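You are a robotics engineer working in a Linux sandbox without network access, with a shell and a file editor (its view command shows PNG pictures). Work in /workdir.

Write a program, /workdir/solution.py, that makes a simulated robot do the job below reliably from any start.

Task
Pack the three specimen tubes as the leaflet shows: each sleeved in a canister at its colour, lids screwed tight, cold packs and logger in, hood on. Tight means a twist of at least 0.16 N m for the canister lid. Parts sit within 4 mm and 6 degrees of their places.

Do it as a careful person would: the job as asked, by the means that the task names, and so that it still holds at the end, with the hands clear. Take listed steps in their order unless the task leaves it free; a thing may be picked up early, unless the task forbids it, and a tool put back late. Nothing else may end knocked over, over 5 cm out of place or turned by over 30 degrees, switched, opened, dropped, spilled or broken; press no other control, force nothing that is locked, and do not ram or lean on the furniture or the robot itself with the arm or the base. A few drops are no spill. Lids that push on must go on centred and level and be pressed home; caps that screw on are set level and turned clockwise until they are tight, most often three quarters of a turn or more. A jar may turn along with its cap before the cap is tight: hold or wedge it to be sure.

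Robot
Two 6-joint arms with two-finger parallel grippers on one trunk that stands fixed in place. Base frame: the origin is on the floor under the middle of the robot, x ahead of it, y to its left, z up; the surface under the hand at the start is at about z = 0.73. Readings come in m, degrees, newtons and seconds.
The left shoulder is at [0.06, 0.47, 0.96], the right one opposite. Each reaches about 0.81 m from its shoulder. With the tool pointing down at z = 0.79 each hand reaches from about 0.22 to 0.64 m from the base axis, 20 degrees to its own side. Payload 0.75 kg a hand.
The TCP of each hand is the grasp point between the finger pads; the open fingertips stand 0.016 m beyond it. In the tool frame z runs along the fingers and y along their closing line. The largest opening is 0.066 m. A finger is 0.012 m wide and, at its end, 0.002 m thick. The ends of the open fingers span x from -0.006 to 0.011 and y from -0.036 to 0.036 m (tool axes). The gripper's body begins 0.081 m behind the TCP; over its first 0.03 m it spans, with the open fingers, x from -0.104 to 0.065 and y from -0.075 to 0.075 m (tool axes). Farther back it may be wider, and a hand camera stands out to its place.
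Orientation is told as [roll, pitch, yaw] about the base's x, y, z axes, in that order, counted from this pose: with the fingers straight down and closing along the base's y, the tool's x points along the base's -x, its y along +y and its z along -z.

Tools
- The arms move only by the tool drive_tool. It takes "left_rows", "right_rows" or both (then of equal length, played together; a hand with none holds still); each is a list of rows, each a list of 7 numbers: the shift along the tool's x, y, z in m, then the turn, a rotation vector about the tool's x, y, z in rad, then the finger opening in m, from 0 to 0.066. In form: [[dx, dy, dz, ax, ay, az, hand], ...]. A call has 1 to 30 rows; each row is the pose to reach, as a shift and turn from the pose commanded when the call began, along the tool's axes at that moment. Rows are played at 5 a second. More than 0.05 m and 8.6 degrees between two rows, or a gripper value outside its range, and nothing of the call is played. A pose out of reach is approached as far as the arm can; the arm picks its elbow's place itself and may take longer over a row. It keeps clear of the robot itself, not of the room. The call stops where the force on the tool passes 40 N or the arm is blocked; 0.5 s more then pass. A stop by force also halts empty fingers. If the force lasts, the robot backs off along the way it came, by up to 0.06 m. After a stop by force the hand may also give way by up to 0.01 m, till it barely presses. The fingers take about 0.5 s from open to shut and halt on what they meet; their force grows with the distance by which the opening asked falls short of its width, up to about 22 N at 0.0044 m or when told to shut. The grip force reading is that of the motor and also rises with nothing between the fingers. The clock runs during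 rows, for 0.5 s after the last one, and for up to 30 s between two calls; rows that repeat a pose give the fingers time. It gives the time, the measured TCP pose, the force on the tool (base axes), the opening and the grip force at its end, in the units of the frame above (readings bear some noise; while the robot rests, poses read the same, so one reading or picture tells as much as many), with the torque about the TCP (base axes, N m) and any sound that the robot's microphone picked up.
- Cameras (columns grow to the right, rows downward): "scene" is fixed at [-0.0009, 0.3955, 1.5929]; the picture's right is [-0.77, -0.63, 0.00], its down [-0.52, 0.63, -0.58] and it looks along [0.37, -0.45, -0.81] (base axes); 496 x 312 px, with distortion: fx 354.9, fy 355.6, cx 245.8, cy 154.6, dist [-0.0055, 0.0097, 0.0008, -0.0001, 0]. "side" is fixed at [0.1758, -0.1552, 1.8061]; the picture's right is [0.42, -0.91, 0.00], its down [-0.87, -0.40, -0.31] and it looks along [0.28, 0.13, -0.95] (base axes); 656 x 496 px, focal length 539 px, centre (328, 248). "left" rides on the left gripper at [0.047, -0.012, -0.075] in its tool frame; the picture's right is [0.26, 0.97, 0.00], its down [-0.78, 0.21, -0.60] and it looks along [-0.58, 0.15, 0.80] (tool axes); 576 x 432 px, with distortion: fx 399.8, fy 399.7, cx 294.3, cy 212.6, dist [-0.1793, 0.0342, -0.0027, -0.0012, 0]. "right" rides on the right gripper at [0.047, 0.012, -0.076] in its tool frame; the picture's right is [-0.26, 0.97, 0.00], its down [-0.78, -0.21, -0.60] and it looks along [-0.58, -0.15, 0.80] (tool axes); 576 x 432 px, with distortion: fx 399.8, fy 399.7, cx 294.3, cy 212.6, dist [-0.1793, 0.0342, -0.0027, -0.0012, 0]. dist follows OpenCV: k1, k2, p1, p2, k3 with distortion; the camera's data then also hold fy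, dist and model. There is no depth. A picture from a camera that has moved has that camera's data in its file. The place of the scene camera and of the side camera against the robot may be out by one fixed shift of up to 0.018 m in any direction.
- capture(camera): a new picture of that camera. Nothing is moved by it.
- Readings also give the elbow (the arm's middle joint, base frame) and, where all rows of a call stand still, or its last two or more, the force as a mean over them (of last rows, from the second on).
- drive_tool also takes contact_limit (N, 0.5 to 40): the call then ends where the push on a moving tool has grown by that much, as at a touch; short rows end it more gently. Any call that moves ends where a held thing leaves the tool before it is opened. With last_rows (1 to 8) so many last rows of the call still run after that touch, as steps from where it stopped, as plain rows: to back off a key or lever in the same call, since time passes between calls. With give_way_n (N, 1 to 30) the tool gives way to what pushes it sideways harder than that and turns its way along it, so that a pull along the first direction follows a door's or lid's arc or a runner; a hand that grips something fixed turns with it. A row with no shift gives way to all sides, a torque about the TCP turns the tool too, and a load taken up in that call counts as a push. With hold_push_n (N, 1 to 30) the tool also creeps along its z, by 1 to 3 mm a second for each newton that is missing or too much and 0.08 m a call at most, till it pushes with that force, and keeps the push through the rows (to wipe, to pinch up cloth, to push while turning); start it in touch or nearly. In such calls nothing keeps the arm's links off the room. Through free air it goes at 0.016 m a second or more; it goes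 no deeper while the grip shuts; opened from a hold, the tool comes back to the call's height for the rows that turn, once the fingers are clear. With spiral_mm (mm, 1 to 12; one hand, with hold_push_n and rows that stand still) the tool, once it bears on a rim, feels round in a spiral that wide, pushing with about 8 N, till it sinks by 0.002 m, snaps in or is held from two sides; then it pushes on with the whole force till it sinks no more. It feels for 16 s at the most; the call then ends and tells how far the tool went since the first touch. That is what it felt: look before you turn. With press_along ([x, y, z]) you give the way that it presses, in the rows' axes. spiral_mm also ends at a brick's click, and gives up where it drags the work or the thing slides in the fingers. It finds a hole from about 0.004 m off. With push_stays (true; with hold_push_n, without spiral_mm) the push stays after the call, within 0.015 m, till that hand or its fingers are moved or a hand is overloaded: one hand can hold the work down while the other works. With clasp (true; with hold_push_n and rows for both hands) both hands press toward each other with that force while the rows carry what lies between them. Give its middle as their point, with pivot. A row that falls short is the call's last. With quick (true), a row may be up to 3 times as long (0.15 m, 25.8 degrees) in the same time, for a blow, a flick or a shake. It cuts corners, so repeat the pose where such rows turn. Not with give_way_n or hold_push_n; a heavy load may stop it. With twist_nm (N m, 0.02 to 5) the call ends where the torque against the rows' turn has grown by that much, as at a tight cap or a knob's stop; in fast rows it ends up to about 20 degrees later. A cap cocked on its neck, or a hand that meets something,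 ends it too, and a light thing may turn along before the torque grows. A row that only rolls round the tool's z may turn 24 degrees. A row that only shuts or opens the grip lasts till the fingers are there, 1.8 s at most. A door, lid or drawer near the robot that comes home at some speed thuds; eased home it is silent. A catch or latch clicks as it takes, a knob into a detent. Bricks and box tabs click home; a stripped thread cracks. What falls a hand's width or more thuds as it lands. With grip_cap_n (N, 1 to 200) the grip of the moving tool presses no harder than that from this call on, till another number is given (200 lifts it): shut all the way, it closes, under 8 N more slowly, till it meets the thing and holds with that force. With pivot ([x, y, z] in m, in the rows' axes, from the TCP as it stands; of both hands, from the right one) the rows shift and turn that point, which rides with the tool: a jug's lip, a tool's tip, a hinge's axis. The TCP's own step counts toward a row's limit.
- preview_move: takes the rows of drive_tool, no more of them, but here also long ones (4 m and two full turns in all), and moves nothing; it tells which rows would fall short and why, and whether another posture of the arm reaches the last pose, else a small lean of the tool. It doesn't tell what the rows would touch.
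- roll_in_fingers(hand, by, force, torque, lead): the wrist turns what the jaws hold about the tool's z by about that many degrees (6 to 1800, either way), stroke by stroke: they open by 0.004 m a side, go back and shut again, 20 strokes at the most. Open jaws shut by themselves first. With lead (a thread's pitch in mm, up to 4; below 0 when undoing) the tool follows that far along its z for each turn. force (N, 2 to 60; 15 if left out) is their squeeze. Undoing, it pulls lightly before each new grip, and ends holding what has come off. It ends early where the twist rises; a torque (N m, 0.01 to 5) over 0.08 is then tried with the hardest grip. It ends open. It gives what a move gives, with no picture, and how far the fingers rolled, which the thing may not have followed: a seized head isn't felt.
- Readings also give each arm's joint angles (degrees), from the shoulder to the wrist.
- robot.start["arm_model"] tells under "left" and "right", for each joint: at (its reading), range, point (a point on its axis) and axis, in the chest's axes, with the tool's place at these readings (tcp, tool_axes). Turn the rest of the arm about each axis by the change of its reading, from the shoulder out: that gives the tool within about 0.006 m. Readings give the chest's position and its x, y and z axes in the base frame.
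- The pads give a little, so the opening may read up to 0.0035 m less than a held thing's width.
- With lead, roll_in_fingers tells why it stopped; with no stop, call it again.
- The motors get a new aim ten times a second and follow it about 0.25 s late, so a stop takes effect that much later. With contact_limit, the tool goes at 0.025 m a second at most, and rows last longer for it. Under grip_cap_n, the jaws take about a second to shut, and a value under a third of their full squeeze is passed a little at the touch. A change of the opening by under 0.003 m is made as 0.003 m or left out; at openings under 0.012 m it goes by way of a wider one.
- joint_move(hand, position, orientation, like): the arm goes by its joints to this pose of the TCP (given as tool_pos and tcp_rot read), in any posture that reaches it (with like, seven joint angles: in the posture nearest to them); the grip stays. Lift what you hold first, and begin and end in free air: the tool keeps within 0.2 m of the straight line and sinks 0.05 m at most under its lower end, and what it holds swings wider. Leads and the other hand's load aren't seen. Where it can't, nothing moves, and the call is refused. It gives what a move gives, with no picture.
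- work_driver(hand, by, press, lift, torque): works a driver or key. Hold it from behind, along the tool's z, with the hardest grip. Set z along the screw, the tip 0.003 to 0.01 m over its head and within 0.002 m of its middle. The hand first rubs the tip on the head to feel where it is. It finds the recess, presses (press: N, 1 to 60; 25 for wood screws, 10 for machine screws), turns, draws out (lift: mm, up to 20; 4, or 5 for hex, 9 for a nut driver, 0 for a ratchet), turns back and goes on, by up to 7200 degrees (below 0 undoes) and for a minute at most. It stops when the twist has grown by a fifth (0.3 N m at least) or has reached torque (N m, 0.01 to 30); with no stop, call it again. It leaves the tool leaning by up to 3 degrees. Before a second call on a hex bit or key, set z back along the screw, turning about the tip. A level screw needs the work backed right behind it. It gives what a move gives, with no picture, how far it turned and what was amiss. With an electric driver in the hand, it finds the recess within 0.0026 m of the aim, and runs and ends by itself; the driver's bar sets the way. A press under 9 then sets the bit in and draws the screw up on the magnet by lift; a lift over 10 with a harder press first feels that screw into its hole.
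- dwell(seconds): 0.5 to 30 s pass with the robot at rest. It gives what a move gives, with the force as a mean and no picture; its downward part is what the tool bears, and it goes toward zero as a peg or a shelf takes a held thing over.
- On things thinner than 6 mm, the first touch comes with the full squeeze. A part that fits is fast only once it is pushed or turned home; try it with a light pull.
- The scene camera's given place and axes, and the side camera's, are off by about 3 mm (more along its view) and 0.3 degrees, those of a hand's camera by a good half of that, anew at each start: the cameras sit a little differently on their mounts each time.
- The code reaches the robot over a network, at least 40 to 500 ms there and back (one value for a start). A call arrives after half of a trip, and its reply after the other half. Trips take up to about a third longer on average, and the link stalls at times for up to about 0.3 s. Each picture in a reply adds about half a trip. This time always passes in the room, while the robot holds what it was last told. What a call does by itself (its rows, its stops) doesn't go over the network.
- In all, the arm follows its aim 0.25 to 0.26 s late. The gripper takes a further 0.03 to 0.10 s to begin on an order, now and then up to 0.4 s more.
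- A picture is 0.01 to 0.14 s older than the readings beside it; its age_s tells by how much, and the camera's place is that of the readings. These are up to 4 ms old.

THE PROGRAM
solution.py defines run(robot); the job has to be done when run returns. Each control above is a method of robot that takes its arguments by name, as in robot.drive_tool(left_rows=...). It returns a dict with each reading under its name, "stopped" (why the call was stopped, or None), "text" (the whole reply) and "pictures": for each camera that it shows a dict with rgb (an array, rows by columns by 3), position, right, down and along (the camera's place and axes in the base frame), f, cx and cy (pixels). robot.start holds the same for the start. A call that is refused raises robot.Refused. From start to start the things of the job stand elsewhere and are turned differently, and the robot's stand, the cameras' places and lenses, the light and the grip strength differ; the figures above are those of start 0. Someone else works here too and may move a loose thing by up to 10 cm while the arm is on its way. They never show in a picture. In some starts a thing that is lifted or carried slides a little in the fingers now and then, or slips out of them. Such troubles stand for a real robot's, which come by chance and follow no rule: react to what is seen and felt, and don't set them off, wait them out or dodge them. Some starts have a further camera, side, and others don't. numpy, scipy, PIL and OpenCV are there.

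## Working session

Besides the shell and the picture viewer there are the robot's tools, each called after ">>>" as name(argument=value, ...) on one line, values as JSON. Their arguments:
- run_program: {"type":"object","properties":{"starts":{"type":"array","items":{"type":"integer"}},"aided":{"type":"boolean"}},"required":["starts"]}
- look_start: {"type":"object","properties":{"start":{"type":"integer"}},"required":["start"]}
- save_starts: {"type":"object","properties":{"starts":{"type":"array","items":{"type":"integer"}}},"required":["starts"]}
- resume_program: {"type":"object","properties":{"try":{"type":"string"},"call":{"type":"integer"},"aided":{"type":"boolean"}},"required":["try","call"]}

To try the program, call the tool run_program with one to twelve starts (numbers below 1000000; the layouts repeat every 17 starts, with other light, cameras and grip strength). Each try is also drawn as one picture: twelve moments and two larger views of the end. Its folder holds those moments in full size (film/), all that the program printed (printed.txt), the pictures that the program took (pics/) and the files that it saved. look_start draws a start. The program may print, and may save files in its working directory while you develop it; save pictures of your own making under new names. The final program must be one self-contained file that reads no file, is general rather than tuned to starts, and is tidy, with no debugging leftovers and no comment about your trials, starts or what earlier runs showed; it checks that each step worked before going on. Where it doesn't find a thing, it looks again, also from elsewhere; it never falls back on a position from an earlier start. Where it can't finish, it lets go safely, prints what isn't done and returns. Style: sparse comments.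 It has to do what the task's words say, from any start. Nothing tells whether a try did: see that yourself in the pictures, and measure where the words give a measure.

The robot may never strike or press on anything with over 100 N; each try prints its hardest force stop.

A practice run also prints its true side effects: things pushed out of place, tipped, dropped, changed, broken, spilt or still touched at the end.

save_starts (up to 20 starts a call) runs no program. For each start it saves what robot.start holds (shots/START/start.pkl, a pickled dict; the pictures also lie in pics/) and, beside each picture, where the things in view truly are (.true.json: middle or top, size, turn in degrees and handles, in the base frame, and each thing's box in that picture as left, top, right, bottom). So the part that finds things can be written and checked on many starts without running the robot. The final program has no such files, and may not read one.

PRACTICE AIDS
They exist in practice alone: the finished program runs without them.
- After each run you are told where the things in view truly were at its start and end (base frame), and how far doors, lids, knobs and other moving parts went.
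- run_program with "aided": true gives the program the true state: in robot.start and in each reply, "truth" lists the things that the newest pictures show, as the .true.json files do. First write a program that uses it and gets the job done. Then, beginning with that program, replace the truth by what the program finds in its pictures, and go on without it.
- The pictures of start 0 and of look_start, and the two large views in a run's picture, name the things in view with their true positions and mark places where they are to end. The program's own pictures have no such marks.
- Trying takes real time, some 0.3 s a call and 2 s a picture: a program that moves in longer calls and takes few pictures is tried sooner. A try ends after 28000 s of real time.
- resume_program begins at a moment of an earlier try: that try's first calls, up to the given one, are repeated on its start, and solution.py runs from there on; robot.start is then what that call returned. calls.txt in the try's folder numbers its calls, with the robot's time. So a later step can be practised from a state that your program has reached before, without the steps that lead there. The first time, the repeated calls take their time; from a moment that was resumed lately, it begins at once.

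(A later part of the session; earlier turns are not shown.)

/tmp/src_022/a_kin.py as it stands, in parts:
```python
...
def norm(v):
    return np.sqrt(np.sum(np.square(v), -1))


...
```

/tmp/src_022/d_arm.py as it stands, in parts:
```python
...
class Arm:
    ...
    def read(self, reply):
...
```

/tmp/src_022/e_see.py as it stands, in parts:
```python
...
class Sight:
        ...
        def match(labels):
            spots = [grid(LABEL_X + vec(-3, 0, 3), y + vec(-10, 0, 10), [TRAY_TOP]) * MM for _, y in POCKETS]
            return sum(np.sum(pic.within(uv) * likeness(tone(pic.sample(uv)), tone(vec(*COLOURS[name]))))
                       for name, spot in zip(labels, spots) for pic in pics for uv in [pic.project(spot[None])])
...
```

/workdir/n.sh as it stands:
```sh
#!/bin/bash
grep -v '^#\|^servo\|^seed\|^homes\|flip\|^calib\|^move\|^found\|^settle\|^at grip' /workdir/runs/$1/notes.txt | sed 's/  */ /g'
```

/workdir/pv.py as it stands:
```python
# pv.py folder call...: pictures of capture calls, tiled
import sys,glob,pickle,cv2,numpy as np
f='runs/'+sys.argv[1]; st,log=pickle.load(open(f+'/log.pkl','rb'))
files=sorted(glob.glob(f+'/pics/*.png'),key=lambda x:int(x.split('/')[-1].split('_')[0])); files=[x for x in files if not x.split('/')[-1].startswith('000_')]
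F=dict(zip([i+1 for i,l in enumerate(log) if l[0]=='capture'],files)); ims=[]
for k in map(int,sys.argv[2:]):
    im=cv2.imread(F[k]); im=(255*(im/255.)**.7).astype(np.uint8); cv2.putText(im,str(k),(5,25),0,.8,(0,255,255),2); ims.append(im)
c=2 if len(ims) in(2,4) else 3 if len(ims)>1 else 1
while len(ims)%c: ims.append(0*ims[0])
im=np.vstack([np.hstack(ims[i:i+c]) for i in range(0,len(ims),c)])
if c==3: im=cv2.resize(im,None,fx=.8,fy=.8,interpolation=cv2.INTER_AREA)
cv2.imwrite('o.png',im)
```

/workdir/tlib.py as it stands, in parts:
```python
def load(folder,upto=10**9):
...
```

```bash
cd /workdir; ./n.sh 022_start66 | grep -v "tumbled\|rummage\|^seed\|flip" | awk '/STEP tubes/{f=1} f' | cut -c1-190 | head -50; echo ------; ./n.sh 022_start66 | grep -v "tumbled\|rummage\|flip" | grep "found\|search\|homes" | cut -c1-190
```

```text
STEP tubes in the sleeves
plan green tube 4.3 goal
pick green tube left 0.74 71 [ 0.5 4.5 0.2 -0.1 0. -0.1] (105.4 371.3 56.2 | yaw -90.2 tilt 0.2) tilt 56
grasp green tube 16.9
measure green tube 1 0.53 89 [ 0.8 0.9 -0.3 -0.6 -0.8 -0. ] (106.2 371.8 103.3 | yaw -90.2 tilt 1.1)
plan green tube 3.5 held goal
put green tube left 2 (1.0 -78.4 82.0 | yaw -60.0 tilt 0.0) rise 4 tilt 55
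 inside (0.8 -78.0 64.9 | yaw -60.0 tilt 0.9)
measure green tube 2 0.58 169 [ 1.8 -1.9 -0.4 -2.5 -1.8 0.1] (2.7 -81.2 162.2 | yaw -60.1 tilt 3.3)
SETBACK out of the left arm's reach 
SETBACK no green tube can be brought 
lose green tube (-170.0 26.5 52.3 | yaw -134.9 tilt 0.4)
SETBACK no green tube can be brought 
below green tube [np.float64(0.46)]
plan green tube 0.8 goal
pick green tube right 0.68 86 [-0.6 -0.4 0.5 -0. 0.7 -0.3] (-172.1 26.4 52.7 | yaw -135.2 tilt 0.8) tilt 21
grasp green tube 16.9
measure green tube 1 0.48 118 [-0.1 -1. 1. -0.6 -1.5 0.3] (-172.3 25.0 73.5 | yaw -135.1 tilt 1.2)
plan green tube 0.5 held goal
put green tube right 2 (1.0 -78.4 82.0 | yaw -165.0 tilt 0.0) rise 4 tilt 21
 inside (0.7 -78.4 64.9 | yaw -60.0 tilt 0.9)
measure green tube 2 0.53 176 [ 1.4 0.8 -0.6 0.2 -1.2 0. ] (2.8 -77.5 164.4 | yaw -165.1 tilt 1.4)
 down to 57 miss [-0.39 -0.32 -0.8 ] [5.8 3.2 0.1] None
 down to 4 miss [-0.61 0.61 0.63] [-2.4 -0.3 -1.6] None
left green tube 0.71 94 [-0.1 -0.4 -0.6 0.1 0.5 0. ]
plan yellow tube 2.0 goal
pick yellow tube left 0.71 76 [-1.4 1.3 0.7 0. -0. -0. ] (103.7 211.3 56.7 | yaw -89.9 tilt 0.0) tilt 42
grasp yellow tube 16.9
measure yellow tube 1 0.61 88 [-1. -0. 0.4 -0.7 0.3 0.2] (104.1 211.5 101.4 | yaw -90.0 tilt 0.7)
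plan yellow tube 1.2 held goal
put yellow tube left 2 (-0.3 1.2 86.0 | yaw -120.0 tilt 0.0) rise 8 tilt 42
 inside (-0.5 1.1 65.3 | yaw -45.0 tilt 0.5)
measure yellow tube 2 0.57 132 [ 1.8 -1.3 -0.7 -0.3 -0.2 0. ] (3.3 -1.3 163.1 | yaw -120.0 tilt 0.6)
 down to 57 miss [0.78 0.76 1.25] [ 5.6 -6.9 -0.4] None
 down to 8 miss [ 1.7 -1.27 3.03] [ 6.8 -6.8 -0.7] None
left yellow tube 0.77 92 [-1. 0.7 -0.4 -0.4 -1. -0.1]
plan red tube 1.3 goal
pick red tube left 0.76 85 [-0.7 2.4 0.4 -0. 0.3 -0. ] (103.8 290.7 56.5 | yaw -88.8 tilt 0.4) tilt 28
grasp red tube 16.9
measure red tube 1 0.67 94 [-0.3 0.9 0.9 0.7 0.2 -0.1] (103.4 290.4 99.6 | yaw -88.9 tilt 1.0)
plan red tube 0.9 held goal
put red tube left 2 (0.5 78.1 86.0 | yaw -120.0 tilt 0.0) rise 8 tilt 29
 inside (0.5 77.7 65.3 | yaw -45.0 tilt 0.5)
measure red tube 2 0.59 149 [ 1.7 -1.1 -0.7 -0.9 -1.1 -0. ] (1.6 77.9 161.8 | yaw -119.9 tilt 1.4)
 inside (0.5 77.7 65.3 | yaw -45.0 tilt 0.5)
measure red tube 2 0.59 147 [-0.4 0.1 -0. 0. -0. -0. ] (0.9 79.0 163.7 | yaw -119.9 tilt 0.2)
 down to 57 miss [-0.4 0.27 -0.3 ] [ 5.9 -3.3 0.8] None
 down to 8 miss [-0.52 -0.45 0.88] [ 3.3 -1.4 -0.6] None
left red tube 0.78 93 [ 0.3 -0.3 -0.5 0.1 0.6 -0.1]
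STEP lids screwed tight
------
search ['canister', 'cold pack'] [-0.28 -0.02 0.15 0.52]
search ['canister', 'cold pack'] [-0.28 -0.56 0.15 0.02]
search ['canister', 'cold pack'] [-0.28 -0.02 0.15 0.52]
search ['cold pack'] [-0.28 -0.56 0.15 0.02]
```

```bash
cd /workdir; ./n.sh 022_start69 | grep -v "tumbled\|rummage\|^seed\|flip" | grep -B7 -A9 "left the tool\|out of the" | cut -c1-190 | head -120
```

```text
measure cold pack 1 0.67 196 [ 0.3 -0.8 -0.3 -0.3 -0.1 -0.1] (-238.0 -417.0 30.7 | yaw -92.1 tilt 89.9)
orient cold pack (-238.0 -417.0 30.7 | yaw -92.1 tilt 89.9) [ 0. -3.5] [ 1.5 -4. ]
plan cold pack 11.0 held meet
measure cold pack 2 0.53 294 [ 0.1 -0.6 -0.5 0.2 -0.6 -0.1] (-114.1 60.8 226.0 | yaw -28.0 tilt 90.6)
orient cold pack (-114.1 60.8 226.0 | yaw -28.0 tilt 90.6) [ 0. -3.5] [ 1.5 -4. ]
grasp cold pack 17.6
 gave 29 [3. 4.4 2.1]
SETBACK stopped in row 10 (left hand): the held thing left the tool; the commanded pose is now the measured one 
plan cold pack 11.0 held meet
measure cold pack 2 0.59 248 [ 1.8 -0.5 -5.2 -18.8 -41. 2. ] (-112.5 60.9 218.6 | yaw -27.1 tilt 92.0)
orient cold pack (-112.5 60.9 218.6 | yaw -27.1 tilt 92.0) [ 0. -3.5] [ 3. -3.78]
SETBACK out of the left arm's reach 
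plan cold pack 11.4 held meet
measure cold pack 2 0.56 330 [ 0.1 0.2 -0.2 -0.1 -0.5 0.6] (-189.9 80.0 241.0 | yaw -118.2 tilt 15.9)
orient cold pack (-189.9 80.0 241.0 | yaw -118.2 tilt 15.9) [ 0. -3.5] [ 1.5 -4. ]
grasp cold pack 17.0
 gave 19 [-1.1 -0.1 -0.4]
SETBACK stopped in row 7 (left hand): the held thing left the tool; the commanded pose is now the measured one 
plan cold pack 11.4 held meet
measure cold pack 2 0.57 410 [-1.5 1.6 0.4 -0.8 -3.8 11.9] (-190.3 81.6 243.6 | yaw -105.3 tilt 15.2)
orient cold pack (-190.3 81.6 243.6 | yaw -105.3 tilt 15.2) [ 0. -3.5] [ 1.5 -4. ]
grasp cold pack 17.2
 gave 21 [ 1. 0.9 -1.1]
measure cold pack 2 0.53 267 [ 2.9 -2.1 -1.1 -1.3 0.2 5.5] (-184.4 79.2 240.8 | yaw -99.5 tilt 13.9)
orient cold pack (-184.4 79.2 240.8 | yaw -99.5 tilt 13.9) [ 0. -3.5] [ 1.5 -4. ]
plan cold pack 6.4 held meet
measure cold pack 2 0.66 119 [-2.2 -4.2 1.7 -3.3 -0. 0. ] (-133.9 16.4 206.8 | yaw -114.8 tilt 2.3)
--
 gave 50 [ 4.8 -3.4 0.2]
measure cold pack 2 0.43 120 [-1.9 -1.4 3.4 -4.3 1.9 -0.4] (-135.2 15.1 211.2 | yaw -115.4 tilt 7.0)
orient cold pack (-135.2 15.1 211.2 | yaw -115.4 tilt 7.0) [ 0. -3.5] [ 0. -3.5]
plan cold pack 7.7 held goal
put cold pack right 2 (58.8 63.0 72.1 | yaw -90.0 tilt 5.0) rise 15 tilt 40
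measure cold pack 2 0.45 146 [-0.2 4.5 -6. 8.7 -0.1 -0.1] (61.7 66.6 96.4 | yaw -90.2 tilt 9.8)
orient cold pack (61.7 66.6 96.4 | yaw -90.2 tilt 9.8) [ 0. -3.5] [ 0. -3.5]
SETBACK out of the right arm's reach 
plan cold pack 2.3 held goal
put cold pack right 2 (57.0 63.0 73.0 | yaw -90.0 tilt 0.0) rise 16 tilt 31
measure cold pack 2 0.36 147 [ 0.3 0.8 -0.5 0.8 -0.4 0.1] (56.7 64.7 105.9 | yaw -90.0 tilt 1.0)
orient cold pack (56.7 64.7 105.9 | yaw -90.0 tilt 1.0) [ 0. -3.5] [ 0. -3.5]
 down to 22 miss [ 0.25 -0.11 -1.73] [ 2.8 1.6 -1.3] None
 down to 16 miss [-1.08 -0.38 -4.16] [-6.3 -3.4 -0.6] None
left cold pack 0.66 69 [ 0.5 0.5 -0.5 0.1 0.5 0.4]
plan cold pack 3.1 goal
pick cold pack right 0.51 73 [0.9 0.5 0.1 0.1 0.1 0.1] (-96.1 -226.9 45.1 | yaw -90.2 tilt 0.1) tilt 14
```

```bash
cd /workdir; ./n.sh 022_start74 | grep -v "tumbled\|rummage\|^seed\|flip" | grep -B12 -A12 "other way round" | cut -c1-190 | head -120
```

```text
measure red tube 2 0.54 138 [ 2.5 -1.4 -1.1 -0.6 -0.8 -0. ] (2.4 74.8 162.8 | yaw -90.0 tilt 1.2)
 inside (-0.4 76.9 65.2 | yaw 15.1 tilt 0.5)
measure red tube 2 0.54 139 [ 0.1 0.1 -0.2 -0. 0.3 0.1] (-0.4 76.5 161.7 | yaw -89.9 tilt 0.3)
 down to 57 miss [0.57 0.26 0.06] [-2.1 3.1 -1. ] None
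 down to 8 miss [ 0.84 -1.8 1.53] [-3.2 4.2 -1. ] None
left red tube 0.74 97 [-0.9 0.6 -0.5 -0.4 0. -0. ]
STEP lids screwed tight
plan lid 0.0 goal
pick lid right 0.7 113 [ 1.5 -0. -1. -0.5 1.1 0.1] (-146.5 178.0 32.0 | yaw 1.1 tilt 1.3) tilt 7
grasp lid 50.1
measure lid 1 0.57 207 [ 0.3 0. 0.9 1.3 -1.7 -0.1] (-146.0 179.1 53.4 | yaw 1.0 tilt 1.2)
orient lid (-146.0 179.1 53.4 | yaw 1.0 tilt 1.2) [ 0. -0.5] [0. 0.09]
SETBACK the lid is the other way round 
plan lid 8.4 held meet
measure lid 2 0.47 471 [ 0.2 -0.2 -0.6 0.2 0.1 2.5] (-198.0 129.4 239.2 | yaw 57.2 tilt 90.6)
orient lid (-198.0 129.4 239.2 | yaw 57.2 tilt 90.6) [ 0. -0.09] [-0.37 1.04]
SETBACK the lid is the other way round 
plan lid 0.0 held goal
put lid right 2 (-0.4 -77.4 106.8 | yaw -30.0 tilt 0.0) rise 0 tilt 8
 inside (-0.7 -77.2 56.2 | yaw 179.5 tilt 0.1)
measure lid 2 0.51 273 [-0.4 0.5 -0.4 0.6 -2.2 -0.2] (0.1 -77.4 162.5 | yaw -30.5 tilt 2.7)
orient lid (0.1 -77.4 162.5 | yaw -30.5 tilt 2.7) [ 0. -1.41] [ 0. -1.62]
 down to 0 miss [-0.81 0.11 -1. ] [-0.2 -0.1 0.8] None
left lid 0.51 218 [ 0.6 -0.2 0.3 0.1 0.7 -0. ]
stroke right tilt 0 149 49.2 [ 3.4 -3.5 -1.2] [-0.24 0.14 0.03] 
stroke right tilt 0 299 49.2 [ 2.2 -2.3 -1.5] [-0.09 0.22 0.05] 
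stroke right tilt 0 449 49.5 [ 2.5 -3.3 -1.7] [-0.11 0.13 0.05] 
stroke right tilt 0 598 49.5 [ 3.5 -3.6 -1.3] [-0.16 0.06 0.05] 
stroke right tilt 0 722 50.1 [ 1.7 -1.2 -1.2] [ 0.05 0.1 -0.07] stopped in row 5 (right hand): the torque grew by the amount
```

View /workdir/runs/022_start66/film.png

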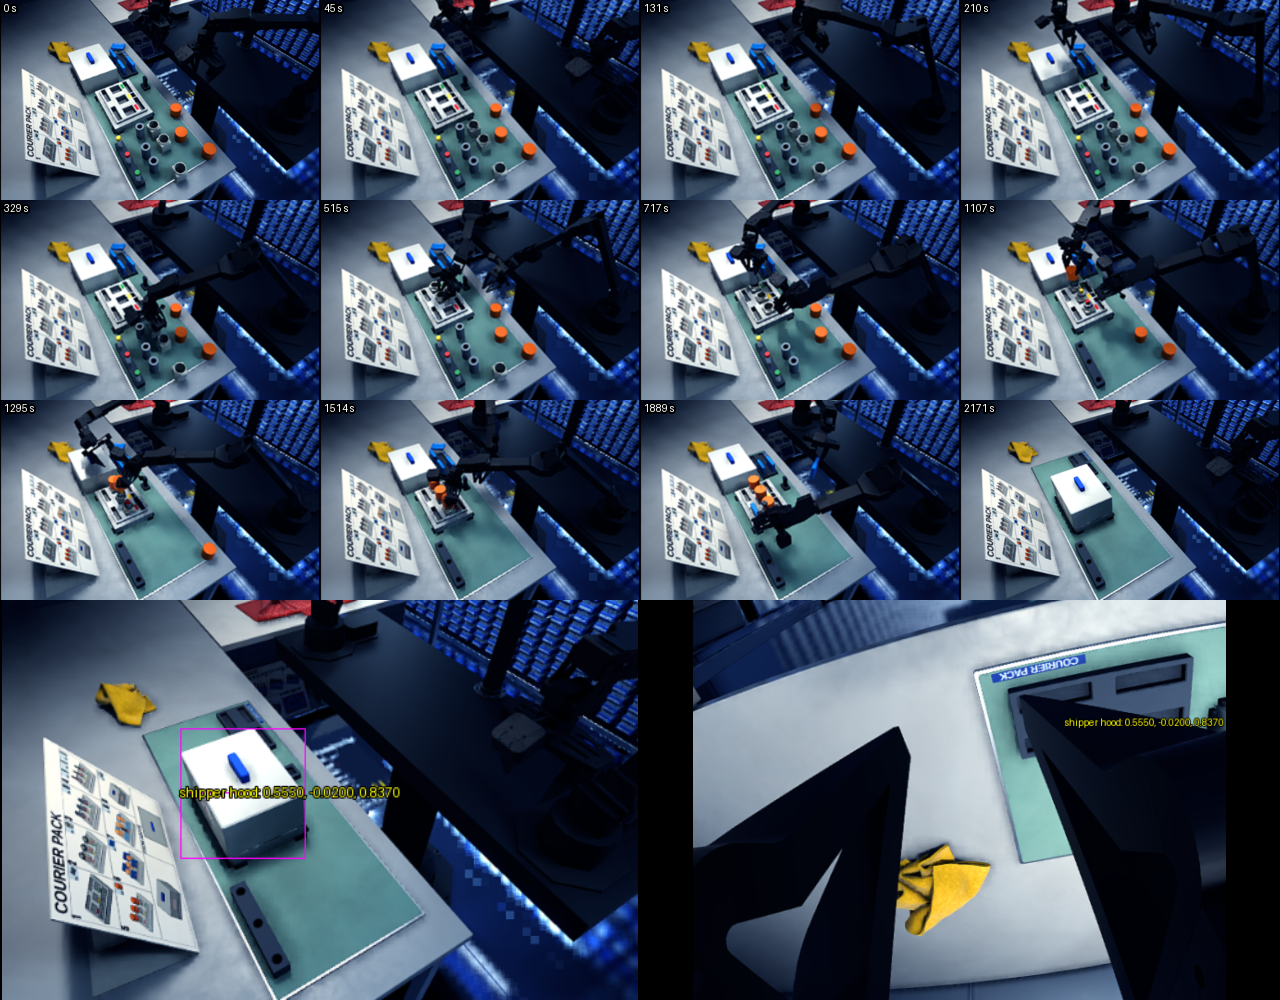

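```bash
cd /workdir; grep -n "left the tool" runs/022_start69/notes.txt | head; cat wg.py; python - <<'EOF'
import pickle,numpy as np
st,log=pickle.load(open('runs/022_start69/log.pkl','rb'))
ks=[i for i,l in enumerate(log) if not isinstance(l[2],str) and l[2].get('stopped') and 'left the tool' in l[2]['stopped']]
for i in range(ks[0]-16,ks[1]+16):
    n,k,r=log[i]
    if n in('drive_tool','joint_move'):
        rows=[(a,len(b),np.round(np.array(b[-1])*(1000,1000,1000,57.3,57.3,57.3,1000),1).tolist()) for a,b in k.items() if a.endswith('rows')]
        print(i+1,n,rows,'W',r['left_width'],r['right_width'],'G',r['left_grip_force'],r['right_grip_force'],'F',r['left_wrist_force'],r['right_wrist_force'],(r['stopped'] or '')[:50])
    else: print(i+1,n,k.get('camera'))
EOF
```

```text
1181:#532 drive_tool stopped in row 10 (left hand): the held thing left the tool; the commanded pose is now the measured one
1185:SETBACK stopped in row 10 (left hand): the held thing left the tool; the commanded pose is now the measured one 
1228:#556 drive_tool stopped in row 7 (left hand): the held thing left the tool; the commanded pose is now the measured one
1232:SETBACK stopped in row 7 (left hand): the held thing left the tool; the commanded pose is now the measured one 
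import glob,pickle,re,numpy as np,dev,sys
for f in sorted(glob.glob('runs/01[2-9]_*')+glob.glob('runs/02*')):
    try: N=open(f+'/notes.txt').read().split('\n')
    except: continue
    if not any(n.startswith('straddle') for n in N): continue
    st,log=pickle.load(open(f+'/log.pkl','rb'))
    call=0
    for i,n in enumerate(N):
        m=re.match(r'#(\d+)',n)
        if m: call=int(m.group(1))
        if n.startswith('grasp cold pack') and float(n.split()[-1])>50:
            out=[]
            for c in (call-1,call,call+1):
                r=log[c-1][2]; hand='right' if 'right_rows' in log[c-1][1] else 'left'
                ps=[t for t in r.get('truth',[]) if 'cold' in t['name']]
                if not ps: continue
                t=min(ps,key=lambda t:np.linalg.norm(np.array(t['centre'])-r[hand+'_tool_pos']))
                out.append((t['tilt'],round(t['centre'][2]*1000-730),round(r[hand+'_width']*1000,1),round(r[hand+'_grip_force'],1)))
            nxt=[x for x in N[i+1:i+60] if x.startswith(('  gave','SETBACK','measure'))][:3]
            print(f[5:],call,out,[x[:26] if not x.startswith('measure') else x[18:24] for x in nxt])
516 preview_move None
517 preview_move None
518 drive_tool [('right_rows', 30, [-1.3, -2.1, 57.7, 6.4, -1.1, 0.7, 66.0])] W 0.0634 0.0659 G 0.1 0.0 F [1.0, -0.3, 1.2] [3.5, -0.4, -3.4] 
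519 drive_tool [('right_rows', 15, [-3.2, -3.2, 10.0, -5.7, 0.0, -0.7, 66.0])] W 0.0634 0.0659 G 0.0 0.0 F [0.7, 0.3, -0.1] [0.3, -0.1, 2.1] 
520 drive_tool [('right_rows', 5, [0.0, 0.0, 0.0, 0.0, 0.0, 0.0, 0.0])] W 0.0634 0.0653 G 0.1 24.4 F [0.4, -0.2, -0.1] [-0.6, 0.4, -0.1] 
521 drive_tool [('right_rows', 6, [3.9, 0.3, -20.2, -0.1, 0.0, -0.1, 0.0])] W 0.0634 0.0653 G 0.2 24.0 F [0.0, -0.1, 0.5] [-0.1, -0.7, -0.5] 
522 capture right
523 drive_tool [('right_rows', 30, [475.2, 93.7, -133.4, 4.9, -2.6, -61.8, 0.0])] W 0.0634 0.0653 G 0.0 24.8 F [0.3, 0.1, 0.0] [-5.6, -4.8, -2.6] 
524 drive_tool [('right_rows', 7, [53.7, 20.8, -9.5, -0.7, -0.5, -5.2, 0.0])] W 0.0634 0.0653 G 0.1 24.4 F [0.3, -0.2, 0.1] [-0.9, -1.6, -1.2] 
525 drive_tool [('left_rows', 30, [-4.1, -421.4, -10.2, -57.4, -62.0, 54.1, 32.0])] W 0.0323 0.0653 G 0.1 24.1 F [0.8, 7.0, -0.6] [0.4, -0.1, -1.0] 
526 drive_tool [('left_rows', 10, [-55.2, -147.8, 7.8, -15.6, -8.1, 7.9, 32.0])] W 0.0323 0.0653 G 0.0 24.3 F [-0.5, -8.0, -1.7] [0.2, -0.1, -0.8] 
527 capture left
528 capture right
529 drive_tool [('left_rows', 14, [1.5, -1.5, 60.3, -1.0, -0.3, 0.6, 32.0])] W 0.0323 0.0653 G 0.1 24.8 F [-0.9, 5.0, 1.0] [0.5, 1.1, -0.5] 
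530 drive_tool [('left_rows', 5, [0.0, 0.0, 0.0, 0.0, 0.0, 0.0, 0.0])] W 0.0176 0.0653 G 25.5 24.2 F [-1.1, 4.7, 0.6] [0.5, 0.2, -0.1] 
531 drive_tool [('right_rows', 2, [0.0, 0.0, 0.0, 0.0, 0.0, 0.0, 66.0])] W 0.0176 0.0659 G 26.0 0.1 F [-0.6, 4.9, 0.2] [4.0, 4.6, 2.8] 
532 drive_tool [('right_rows', 10, [2.5, 0.1, -61.7, -0.1, 0.0, -0.5, 66.0])] W 0.0 0.0659 G 18.6 0.0 F [0.6, -2.0, 0.8] [3.0, 4.4, 2.1] stopped in row 10 (left hand): the held thing left
533 drive_tool [('left_rows', 5, [0.0, 0.0, 0.0, 0.0, 0.0, 0.0, 0.0])] W 0.0 0.0659 G 18.1 0.2 F [0.8, -1.1, -0.3] [4.2, 3.2, 2.0] 
534 drive_tool [('left_rows', 2, [0.0, 0.0, 0.0, 0.0, 0.0, 0.0, 32.0])] W 0.0319 0.0659 G 0.0 0.1 F [1.1, -2.3, -0.3] [3.2, 3.6, 0.3] 
535 drive_tool [('right_rows', 5, [0.0, 0.0, 0.0, 0.0, 0.0, 0.0, 0.0])] W 0.0319 0.0653 G 0.1 24.0 F [-0.8, -1.5, -0.2] [1.4, 1.8, 0.4] 
536 drive_tool [('right_rows', 10, [5.4, -19.4, -49.7, 0.1, -0.2, -0.4, 0.0])] W 0.0319 0.0653 G 0.1 24.0 F [0.0, -1.2, -0.4] [1.9, 2.2, 0.3] 
537 joint_move [] W 0.0319 0.0653 G 0.1 24.3 F [-0.3, 0.0, -0.2] [4.6, 5.4, 2.9] 
538 drive_tool [('left_rows', 30, [477.8, 97.1, 54.7, 55.8, 66.4, -18.5, 32.0])] W 0.0319 0.0653 G 0.0 23.9 F [4.4, -3.5, 0.4] [1.6, 1.7, 0.2] 
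539 drive_tool [('left_rows', 19, [80.6, 21.1, -47.4, 34.8, 2.1, -21.9, 32.0])] W 0.0319 0.0653 G 0.0 24.3 F [2.2, 0.7, -0.3] [1.9, 1.6, -0.2] 
540 drive_tool [('right_rows', 8, [-6.8, 19.1, 103.4, -0.6, 0.1, 0.5, 0.0])] W 0.0319 0.0653 G 0.0 24.1 F [0.6, 0.6, 1.4] [4.0, 3.5, 0.5] 
541 drive_tool [('left_rows', 30, [-2.0, -394.6, -30.5, -54.7, -60.2, 52.9, 32.0])] W 0.0319 0.0653 G 0.1 24.1 F [0.3, 6.4, -1.2] [2.8, 3.1, -0.5] 
542 drive_tool [('left_rows', 11, [-69.4, -178.8, 15.2, -19.2, -9.8, 9.8, 32.0])] W 0.0319 0.0653 G 0.1 24.1 F [-0.1, 3.0, -0.6] [4.2, 5.4, 1.3] 
543 capture left
544 capture right
545 drive_tool [('right_rows', 5, [0.0, 0.0, 0.0, 0.0, 0.0, 0.0, 0.0])] W 0.0319 0.0653 G 0.0 23.9 F [1.0, 1.4, 0.1] [-0.7, -0.1, -1.3] 
546 drive_tool [('left_rows', 30, [444.1, 178.6, 45.9, 64.9, 55.6, -34.2, 32.0])] W 0.0319 0.0653 G 0.1 24.3 F [-0.7, 0.5, 2.3] [0.3, 0.9, -0.9] 
547 drive_tool [('left_rows', 10, [16.6, 42.4, 25.5, 17.0, 10.4, -23.1, 32.0])] W 0.0319 0.0653 G 0.0 24.2 F [0.9, -0.6, -0.4] [0.8, 1.1, -1.0] 
548 drive_tool [('right_rows', 30, [74.1, -33.9, -1.6, 40.8, 111.3, 82.2, 0.0])] W 0.0319 0.0653 G 0.1 24.3 F [0.2, -0.1, -0.3] [3.9, 2.8, -3.9] 
549 drive_tool [('right_rows', 9, [21.8, 1.1, -23.7, 2.6, 12.6, 7.0, 0.0])] W 0.0319 0.0653 G 0.1 24.2 F [0.4, -1.1, 0.5] [0.7, 0.5, -3.2] 
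550 drive_tool [('left_rows', 30, [-93.4, -410.9, 21.1, 44.7, -18.4, 108.7, 32.0])] W 0.0319 0.0653 G 0.0 24.1 F [-4.5, 3.3, -2.9] [-0.1, 0.6, -3.3] 
551 capture left
552 capture right
553 drive_tool [('left_rows', 15, [-2.7, -2.6, 60.0, -0.8, 0.1, 0.1, 32.0])] W 0.0319 0.0653 G 0.0 24.1 F [2.3, -2.8, 0.1] [0.1, 0.4, -2.4] 
554 drive_tool [('left_rows', 5, [0.0, 0.0, 0.0, 0.0, 0.0, 0.0, 0.0])] W 0.017 0.0653 G 26.1 24.0 F [5.4, -6.1, 2.3] [0.5, 1.1, -1.8] 
555 drive_tool [('right_rows', 2, [0.0, 0.0, 0.0, 0.0, 0.0, 0.0, 66.0])] W 0.017 0.0659 G 26.0 0.6 F [5.4, -6.0, 1.2] [-0.9, -0.3, -2.4] 
556 drive_tool [('right_rows', 10, [1.8, 3.3, -61.8, -0.7, -0.0, 0.1, 66.0])] W 0.0 0.0659 G 20.7 0.3 F [0.5, -1.4, 0.3] [-1.1, -0.1, -0.4] stopped in row 7 (left hand): the held thing left 
557 drive_tool [('left_rows', 5, [0.0, 0.0, 0.0, 0.0, 0.0, 0.0, 0.0])] W 0.0 0.0659 G 20.3 0.6 F [0.8, -1.1, 1.2] [-0.8, -1.2, 0.5] 
558 drive_tool [('left_rows', 2, [0.0, 0.0, 0.0, 0.0, 0.0, 0.0, 32.0])] W 0.0319 0.0659 G 0.1 0.2 F [1.2, -1.5, 0.7] [-1.4, 0.5, -0.8] 
559 drive_tool [('right_rows', 5, [0.0, 0.0, 0.0, 0.0, 0.0, 0.0, 0.0])] W 0.0319 0.0651 G 0.1 24.8 F [2.0, -2.1, 1.1] [1.3, 0.6, 0.5] 
560 drive_tool [('right_rows', 9, [-2.8, -48.8, 16.3, 0.4, -0.2, 0.1, 0.0])] W 0.0319 0.0651 G 0.0 24.8 F [1.8, -1.3, 0.4] [0.4, 0.3, -1.0] 
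561 joint_move [] W 0.0319 0.0651 G 0.1 24.3 F [0.3, -1.3, 1.1] [0.1, 0.3, -0.7] 
562 drive_tool [('left_rows', 30, [257.3, -267.4, -264.8, -44.2, 19.5, -109.0, 32.0])] W 0.0319 0.0651 G 0.0 25.2 F [3.0, -1.0, 2.1] [-0.5, 0.1, -0.1] 
563 drive_tool [('left_rows', 1, [-3.2, -1.7, -0.8, 0.2, -0.1, 0.3, 32.0])] W 0.0319 0.0651 G 0.1 26.0 F [-0.7, 0.6, -0.6] [0.9, 0.7, -2.0] 
564 drive_tool [('right_rows', 6, [2.5, 40.7, 38.4, 0.6, 0.3, -0.6, 0.0])] W 0.0319 0.0651 G 0.0 25.1 F [-1.7, 0.1, -0.7] [-1.4, 0.0, -1.5] 
565 drive_tool [('left_rows', 30, [-91.9, -410.8, 17.6, 43.6, -19.1, 108.7, 32.0])] W 0.0319 0.0651 G 0.0 25.1 F [-1.9, 2.3, -1.9] [-0.9, 0.6, -2.0] 
566 capture left
567 capture right
568 drive_tool [('left_rows', 15, [-2.5, -13.3, 60.6, -10.5, -0.9, -5.9, 32.0])] W 0.0319 0.0651 G 0.0 25.5 F [0.6, -0.3, -1.1] [-0.6, 0.1, -2.2] 
569 drive_tool [('left_rows', 5, [0.0, 0.0, 0.0, 0.0, 0.0, 0.0, 0.0])] W 0.0172 0.0651 G 26.5 24.7 F [0.8, 0.6, -0.3] [-0.2, -0.4, -2.8] 
570 drive_tool [('right_rows', 2, [0.0, 0.0, 0.0, 0.0, 0.0, 0.0, 66.0])] W 0.0172 0.0659 G 26.2 0.3 F [0.9, 0.2, -0.1] [1.7, 0.5, -1.2] 
571 drive_tool [('right_rows', 10, [3.0, 1.3, -61.0, -0.8, 0.1, -0.2, 66.0])] W 0.0172 0.0659 G 25.3 0.1 F [1.5, -0.8, -0.2] [1.0, 0.9, -1.1] 
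```

```bash
cd /workdir; python pv.py 022_start69 527 528 543 544 551 552 566 567 572; sed -n 1160,1260p runs/022_start69/notes.txt | grep -v "^servo\|^move\|^#" | cut -c1-160
```

```text
measure cold pack 1 0.67 196 [ 0.3 -0.8 -0.3 -0.3 -0.1 -0.1] (-238.0 -417.0 30.7 | yaw -92.1 tilt 89.9)
orient cold pack (-238.0 -417.0 30.7 | yaw -92.1 tilt 89.9) [ 0.  -3.5] [ 1.5 -4. ]
plan cold pack 11.0 held meet
measure cold pack 2 0.53 294 [ 0.1 -0.6 -0.5  0.2 -0.6 -0.1] (-114.1 60.8 226.0 | yaw -28.0 tilt 90.6)
orient cold pack (-114.1 60.8 226.0 | yaw -28.0 tilt 90.6) [ 0.  -3.5] [ 1.5 -4. ]
grasp cold pack 17.6
  gave 29 [3.  4.4 2.1]
SETBACK stopped in row 10 (left hand): the held thing left the tool; the commanded pose is now the measured one 
plan cold pack 11.0 held meet
measure cold pack 2 0.59 248 [  1.8  -0.5  -5.2 -18.8 -41.    2. ] (-112.5 60.9 218.6 | yaw -27.1 tilt 92.0)
orient cold pack (-112.5 60.9 218.6 | yaw -27.1 tilt 92.0) [ 0.  -3.5] [ 3.   -3.78]
SETBACK out of the left arm's reach 
plan cold pack 11.4 held meet
measure cold pack 2 0.56 330 [ 0.1  0.2 -0.2 -0.1 -0.5  0.6] (-189.9 80.0 241.0 | yaw -118.2 tilt 15.9)
orient cold pack (-189.9 80.0 241.0 | yaw -118.2 tilt 15.9) [ 0.  -3.5] [ 1.5 -4. ]
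grasp cold pack 17.0
  gave 19 [-1.1 -0.1 -0.4]
SETBACK stopped in row 7 (left hand): the held thing left the tool; the commanded pose is now the measured one 
plan cold pack 11.4 held meet
measure cold pack 2 0.57 410 [-1.5  1.6  0.4 -0.8 -3.8 11.9] (-190.3 81.6 243.6 | yaw -105.3 tilt 15.2)
orient cold pack (-190.3 81.6 243.6 | yaw -105.3 tilt 15.2) [ 0.  -3.5] [ 1.5 -4. ]
grasp cold pack 17.2
  gave 21 [ 1.   0.9 -1.1]
measure cold pack 2 0.53 267 [ 2.9 -2.1 -1.1 -1.3  0.2  5.5] (-184.4 79.2 240.8 | yaw -99.5 tilt 13.9)
```

View /workdir/o.png

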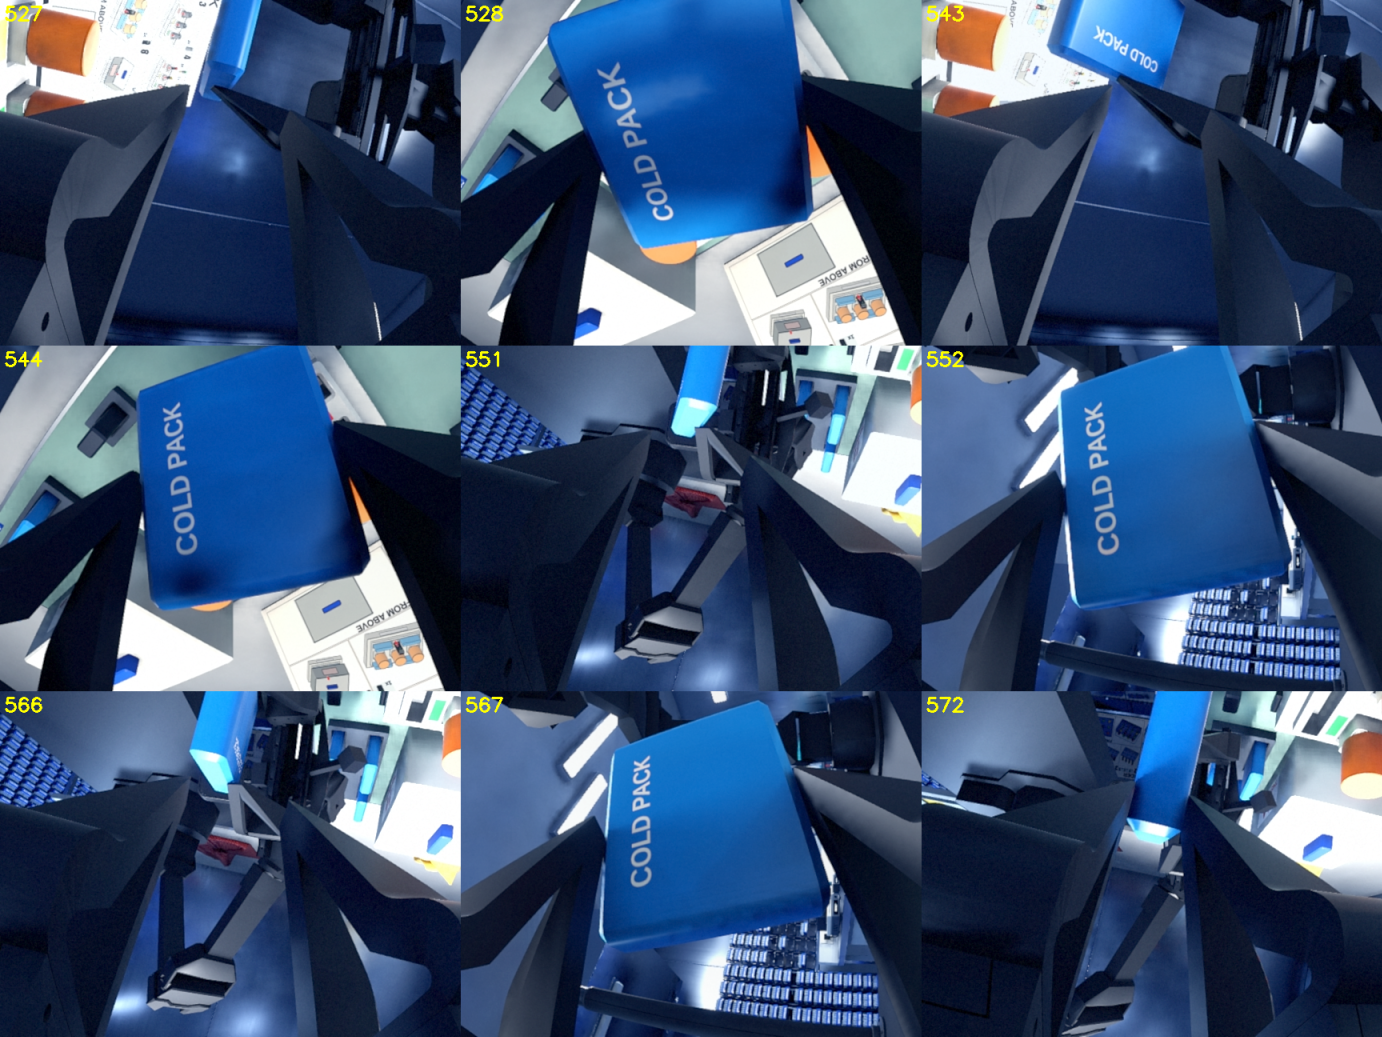

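```bash
cd /workdir; cat > wh.py <<'EOF'
import glob,pickle,re,numpy as np,sys
from scipy.spatial.transform import Rotation as Ro
for f in sorted(glob.glob('runs/01[6-9]_*')+glob.glob('runs/02[2-9]*')):
    try: N=open(f+'/notes.txt').read().split('\n')
    except: continue
    if not any(n.startswith('straddle') for n in N): continue
    st,log=pickle.load(open(f+'/log.pkl','rb'))
    call=0; wide=False; plan=''
    for i,n in enumerate(N):
        m=re.match(r'#(\d+)',n)
        if m: call=int(m.group(1))
        if n.startswith('plan cold'): plan=n[15:19]
        if n.startswith('grasp cold pack'):
            r=log[call-1][2]; taker='right' if 'right_rows' in log[call-1][1] else 'left'; giver='left' if taker=='right' else 'right'
            if r[giver+'_width']>0.06 and r[giver+'_grip_force']>10 and r[taker+'_width']>0.01:
                r2=log[call][2]; r3=log[call+1][2]
                nxt=[x for x in N[i+1:i+30] if x.startswith(('SETBACK','measure'))][:1]
                d=np.linalg.norm(np.array(r['left_tool_pos'])-r['right_tool_pos'])
                print(f[5:],call,plan,'giver %.1f->%.1f (%.0f N) taker %.1f->%.1f (%.0f N) d %.0f'%(r[giver+'_width']*1e3,r2[giver+'_width']*1e3,r[giver+'_grip_force'],r[taker+'_width']*1e3,r3[taker+'_width']*1e3,r[taker+'_grip_force'],d*1e3),re.sub(' +',' ',nxt[0][18:66]) if nxt else '')
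EOF
python wh.py
```

```text
016_start7 148 7.5  giver 65.2->66.0 (33 N) taker 17.2->17.3 (33 N) d 52 2 0.47 328 [ 1.3 -1.8 -0.1 -1.5 -1. 1.3] (-193
017_start13 82 6.1  giver 65.6->66.0 (26 N) taker 17.3->17.7 (27 N) d 51 2 0.58 221 [-0.5 -0.3 1. -0.6 0.9 0.7] (-184
017_start13 158 5.2  giver 65.6->66.0 (27 N) taker 17.3->17.3 (27 N) d 45 2 0.7 221 [-0.1 -0.9 -0.4 0.6 -0.4 2.2] (-179.
017_start16 207 5.4  giver 65.3->66.0 (22 N) taker 17.4->17.4 (23 N) d 63 2 0.62 246 [ 1.1 -1.1 -2.5 -0.3 0.2 -0.7] (-172
017_start17 200 13.7 giver 65.2->66.1 (32 N) taker 17.1->17.4 (33 N) d 64 2 0.67 258 [ 2.2 -2.1 -2.1 -1. -0.2 -3.8] (-78.
017_start33 189 6.2  giver 65.3->66.0 (20 N) taker 17.5->17.5 (21 N) d 51 2 0.64 230 [ 0.4 -0.8 -2.7 0.6 -1. 0.4] (-244
018_start35 616 10.9 giver 65.3->65.9 (31 N) taker 17.3->17.3 (33 N) d 68 2 0.7 276 [-0.1 -0.8 -0.8 0.3 -0.2 -0.7] (-122.
018_start36 539 10.2 giver 65.3->66.0 (26 N) taker 17.2->17.2 (27 N) d 55 2 0.57 250 [-0. -2. 0.9 -1.9 1.5 0.5] (-108
018_start37 534 10.0 giver 65.5->65.9 (22 N) taker 17.5->17.5 (23 N) d 57 2 0.64 301 [-1.2 0.5 0.5 -1.7 0.6 -0.1] (-173
018_start39 509 6.0  giver 65.4->65.9 (20 N) taker 17.5->17.5 (21 N) d 47 2 0.71 221 [ 0.3 -0.3 -1.8 -0.2 -1.6 -1.4] (-177
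018_start39 558 5.5  giver 65.4->65.9 (20 N) taker 17.6->17.4 (21 N) d 29 2 0.6 270 [ 1.1 0.6 0. -1.9 -0.9 1. ] (-195.
018_start40 630 10.1 giver 65.3->66.0 (30 N) taker 17.3->17.3 (33 N) d 57 2 0.57 301 [-0.5 -1. 0.4 -3.1 1.8 -0.4] (-101
018_start42 500 5.4  giver 65.2->65.9 (32 N) taker 17.3->17.3 (33 N) d 37 2 0.69 308 [-0.7 -0.9 -0.8 -0.2 -0.9 -0.6] (-126
018_start43 548 5.8  giver 65.3->65.9 (22 N) taker 17.3->17.3 (23 N) d 48 2 0.53 296 [-0.7 -0.3 -0.2 -0.1 0. -0.2] (-120
018_start46 480 5.8  giver 64.9->66.0 (30 N) taker 18.6->17.4 (33 N) d 58 2 0.6 271 [ 0.4 1. -0.4 1.1 0.5 -0.1] (-192.
018_start48 504 5.9  giver 65.3->65.9 (26 N) taker 17.3->17.3 (28 N) d 34 2 0.49 282 [ 2.5 -0.3 0.3 -0.1 -0.2 0.4] (-186
018_start49 608 11.8 giver 65.1->65.9 (31 N) taker 17.2->17.4 (33 N) d 60 2 0.62 307 [ 0.6 -2.3 1.6 -3.2 -0. -0.7] (-157
019_start35 534 11.0 giver 65.3->65.9 (32 N) taker 17.3->17.3 (33 N) d 52 2 0.64 248 [ 0.1 -0.9 0.4 -0.2 0. 0.1] (-108
019_start37 554 10.0 giver 65.5->65.9 (22 N) taker 17.2->17.9 (23 N) d 55 2 0.55 301 [-2.3 -1.8 1.9 -3.2 2.4 -0.3] (-175
019_start52 532 10.9 giver 65.5->65.9 (19 N) taker 17.5->17.2 (20 N) d 64 2 0.59 266 [ 5.3 -1.1 5.5 -4.9 -5.4 -0.4] (-109
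019_start54 639 10.1 giver 65.3->65.9 (25 N) taker 18.2->0.0 (26 N) d 58  row 8 (left hand): the held thing left the tool
019_start56 552 5.5  giver 65.3->66.0 (24 N) taker 17.3->17.3 (25 N) d 34 2 0.66 244 [-0. -0.9 -0.7 -1.7 -0.5 0.7] (-193
019_start56 590 5.4  giver 65.3->66.0 (24 N) taker 17.3->17.3 (25 N) d 50 2 0.63 220 [ 0.4 -1.3 -0.7 -1. -2.1 -0.9] (-170
019_start60 512 5.6  giver 65.3->66.0 (30 N) taker 17.3->17.3 (32 N) d 50 2 0.51 284 [ 0.2 -0.7 -0.2 -0.1 -0.3 -0.2] (-120
019_start63 484 5.5  giver 65.4->66.1 (29 N) taker 17.5->17.5 (30 N) d 57 2 0.69 223 [ 0.1 0.2 0.6 -0.1 -0.4 -0.5] (-169
022_start65 508 5.8  giver 65.5->66.0 (21 N) taker 17.4->17.4 (21 N) d 43 2 0.52 235 [ 1.6 -0.8 0.3 -0.7 -0.1 0.4] (-184
022_start66 675 11.6 giver 65.2->65.9 (28 N) taker 17.3->17.3 (30 N) d 62 2 0.71 210 [-0.2 1.2 0.4 -0.2 -1.4 -1.6] (-231
022_start69 530 11.0 giver 65.3->65.9 (24 N) taker 17.6->0.0 (26 N) d 63  row 10 (left hand): the held thing left the too
022_start69 554 11.4 giver 65.3->65.9 (24 N) taker 17.0->0.0 (26 N) d 66  row 7 (left hand): the held thing left the tool
022_start69 569 11.4 giver 65.1->65.9 (25 N) taker 17.2->17.2 (26 N) d 71 2 0.53 267 [ 2.9 -2.1 -1.1 -1.3 0.2 5.5] (-184
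022_start70 512 10.1 giver 65.2->66.1 (24 N) taker 17.4->17.4 (25 N) d 53 2 0.62 267 [-0.9 -0.6 0.9 -1.7 1.5 0.2] (-108
022_start71 532 10.1 giver 65.1->66.0 (31 N) taker 17.0->17.0 (33 N) d 57 2 0.6 275 [-0.6 -0.9 0.8 -1.9 0.5 -0.6] (-177.
022_start73 513 5.7  giver 65.3->66.0 (24 N) taker 17.5->17.5 (25 N) d 33 2 0.71 294 [ 0.6 -0.2 0.7 0. -1.3 0.2] (-191
022_start73 552 5.4  giver 65.3->66.0 (24 N) taker 17.2->17.5 (25 N) d 51 2 0.61 215 [ 0.3 -0.2 -0.9 -0.9 -1.5 -1. ] (-170
022_start74 536 10.3 giver 65.1->66.0 (31 N) taker 17.4->17.4 (33 N) d 58 2 0.54 293 [-1.1 -0.5 0.4 -0.8 0.2 -0.6] (-103
```

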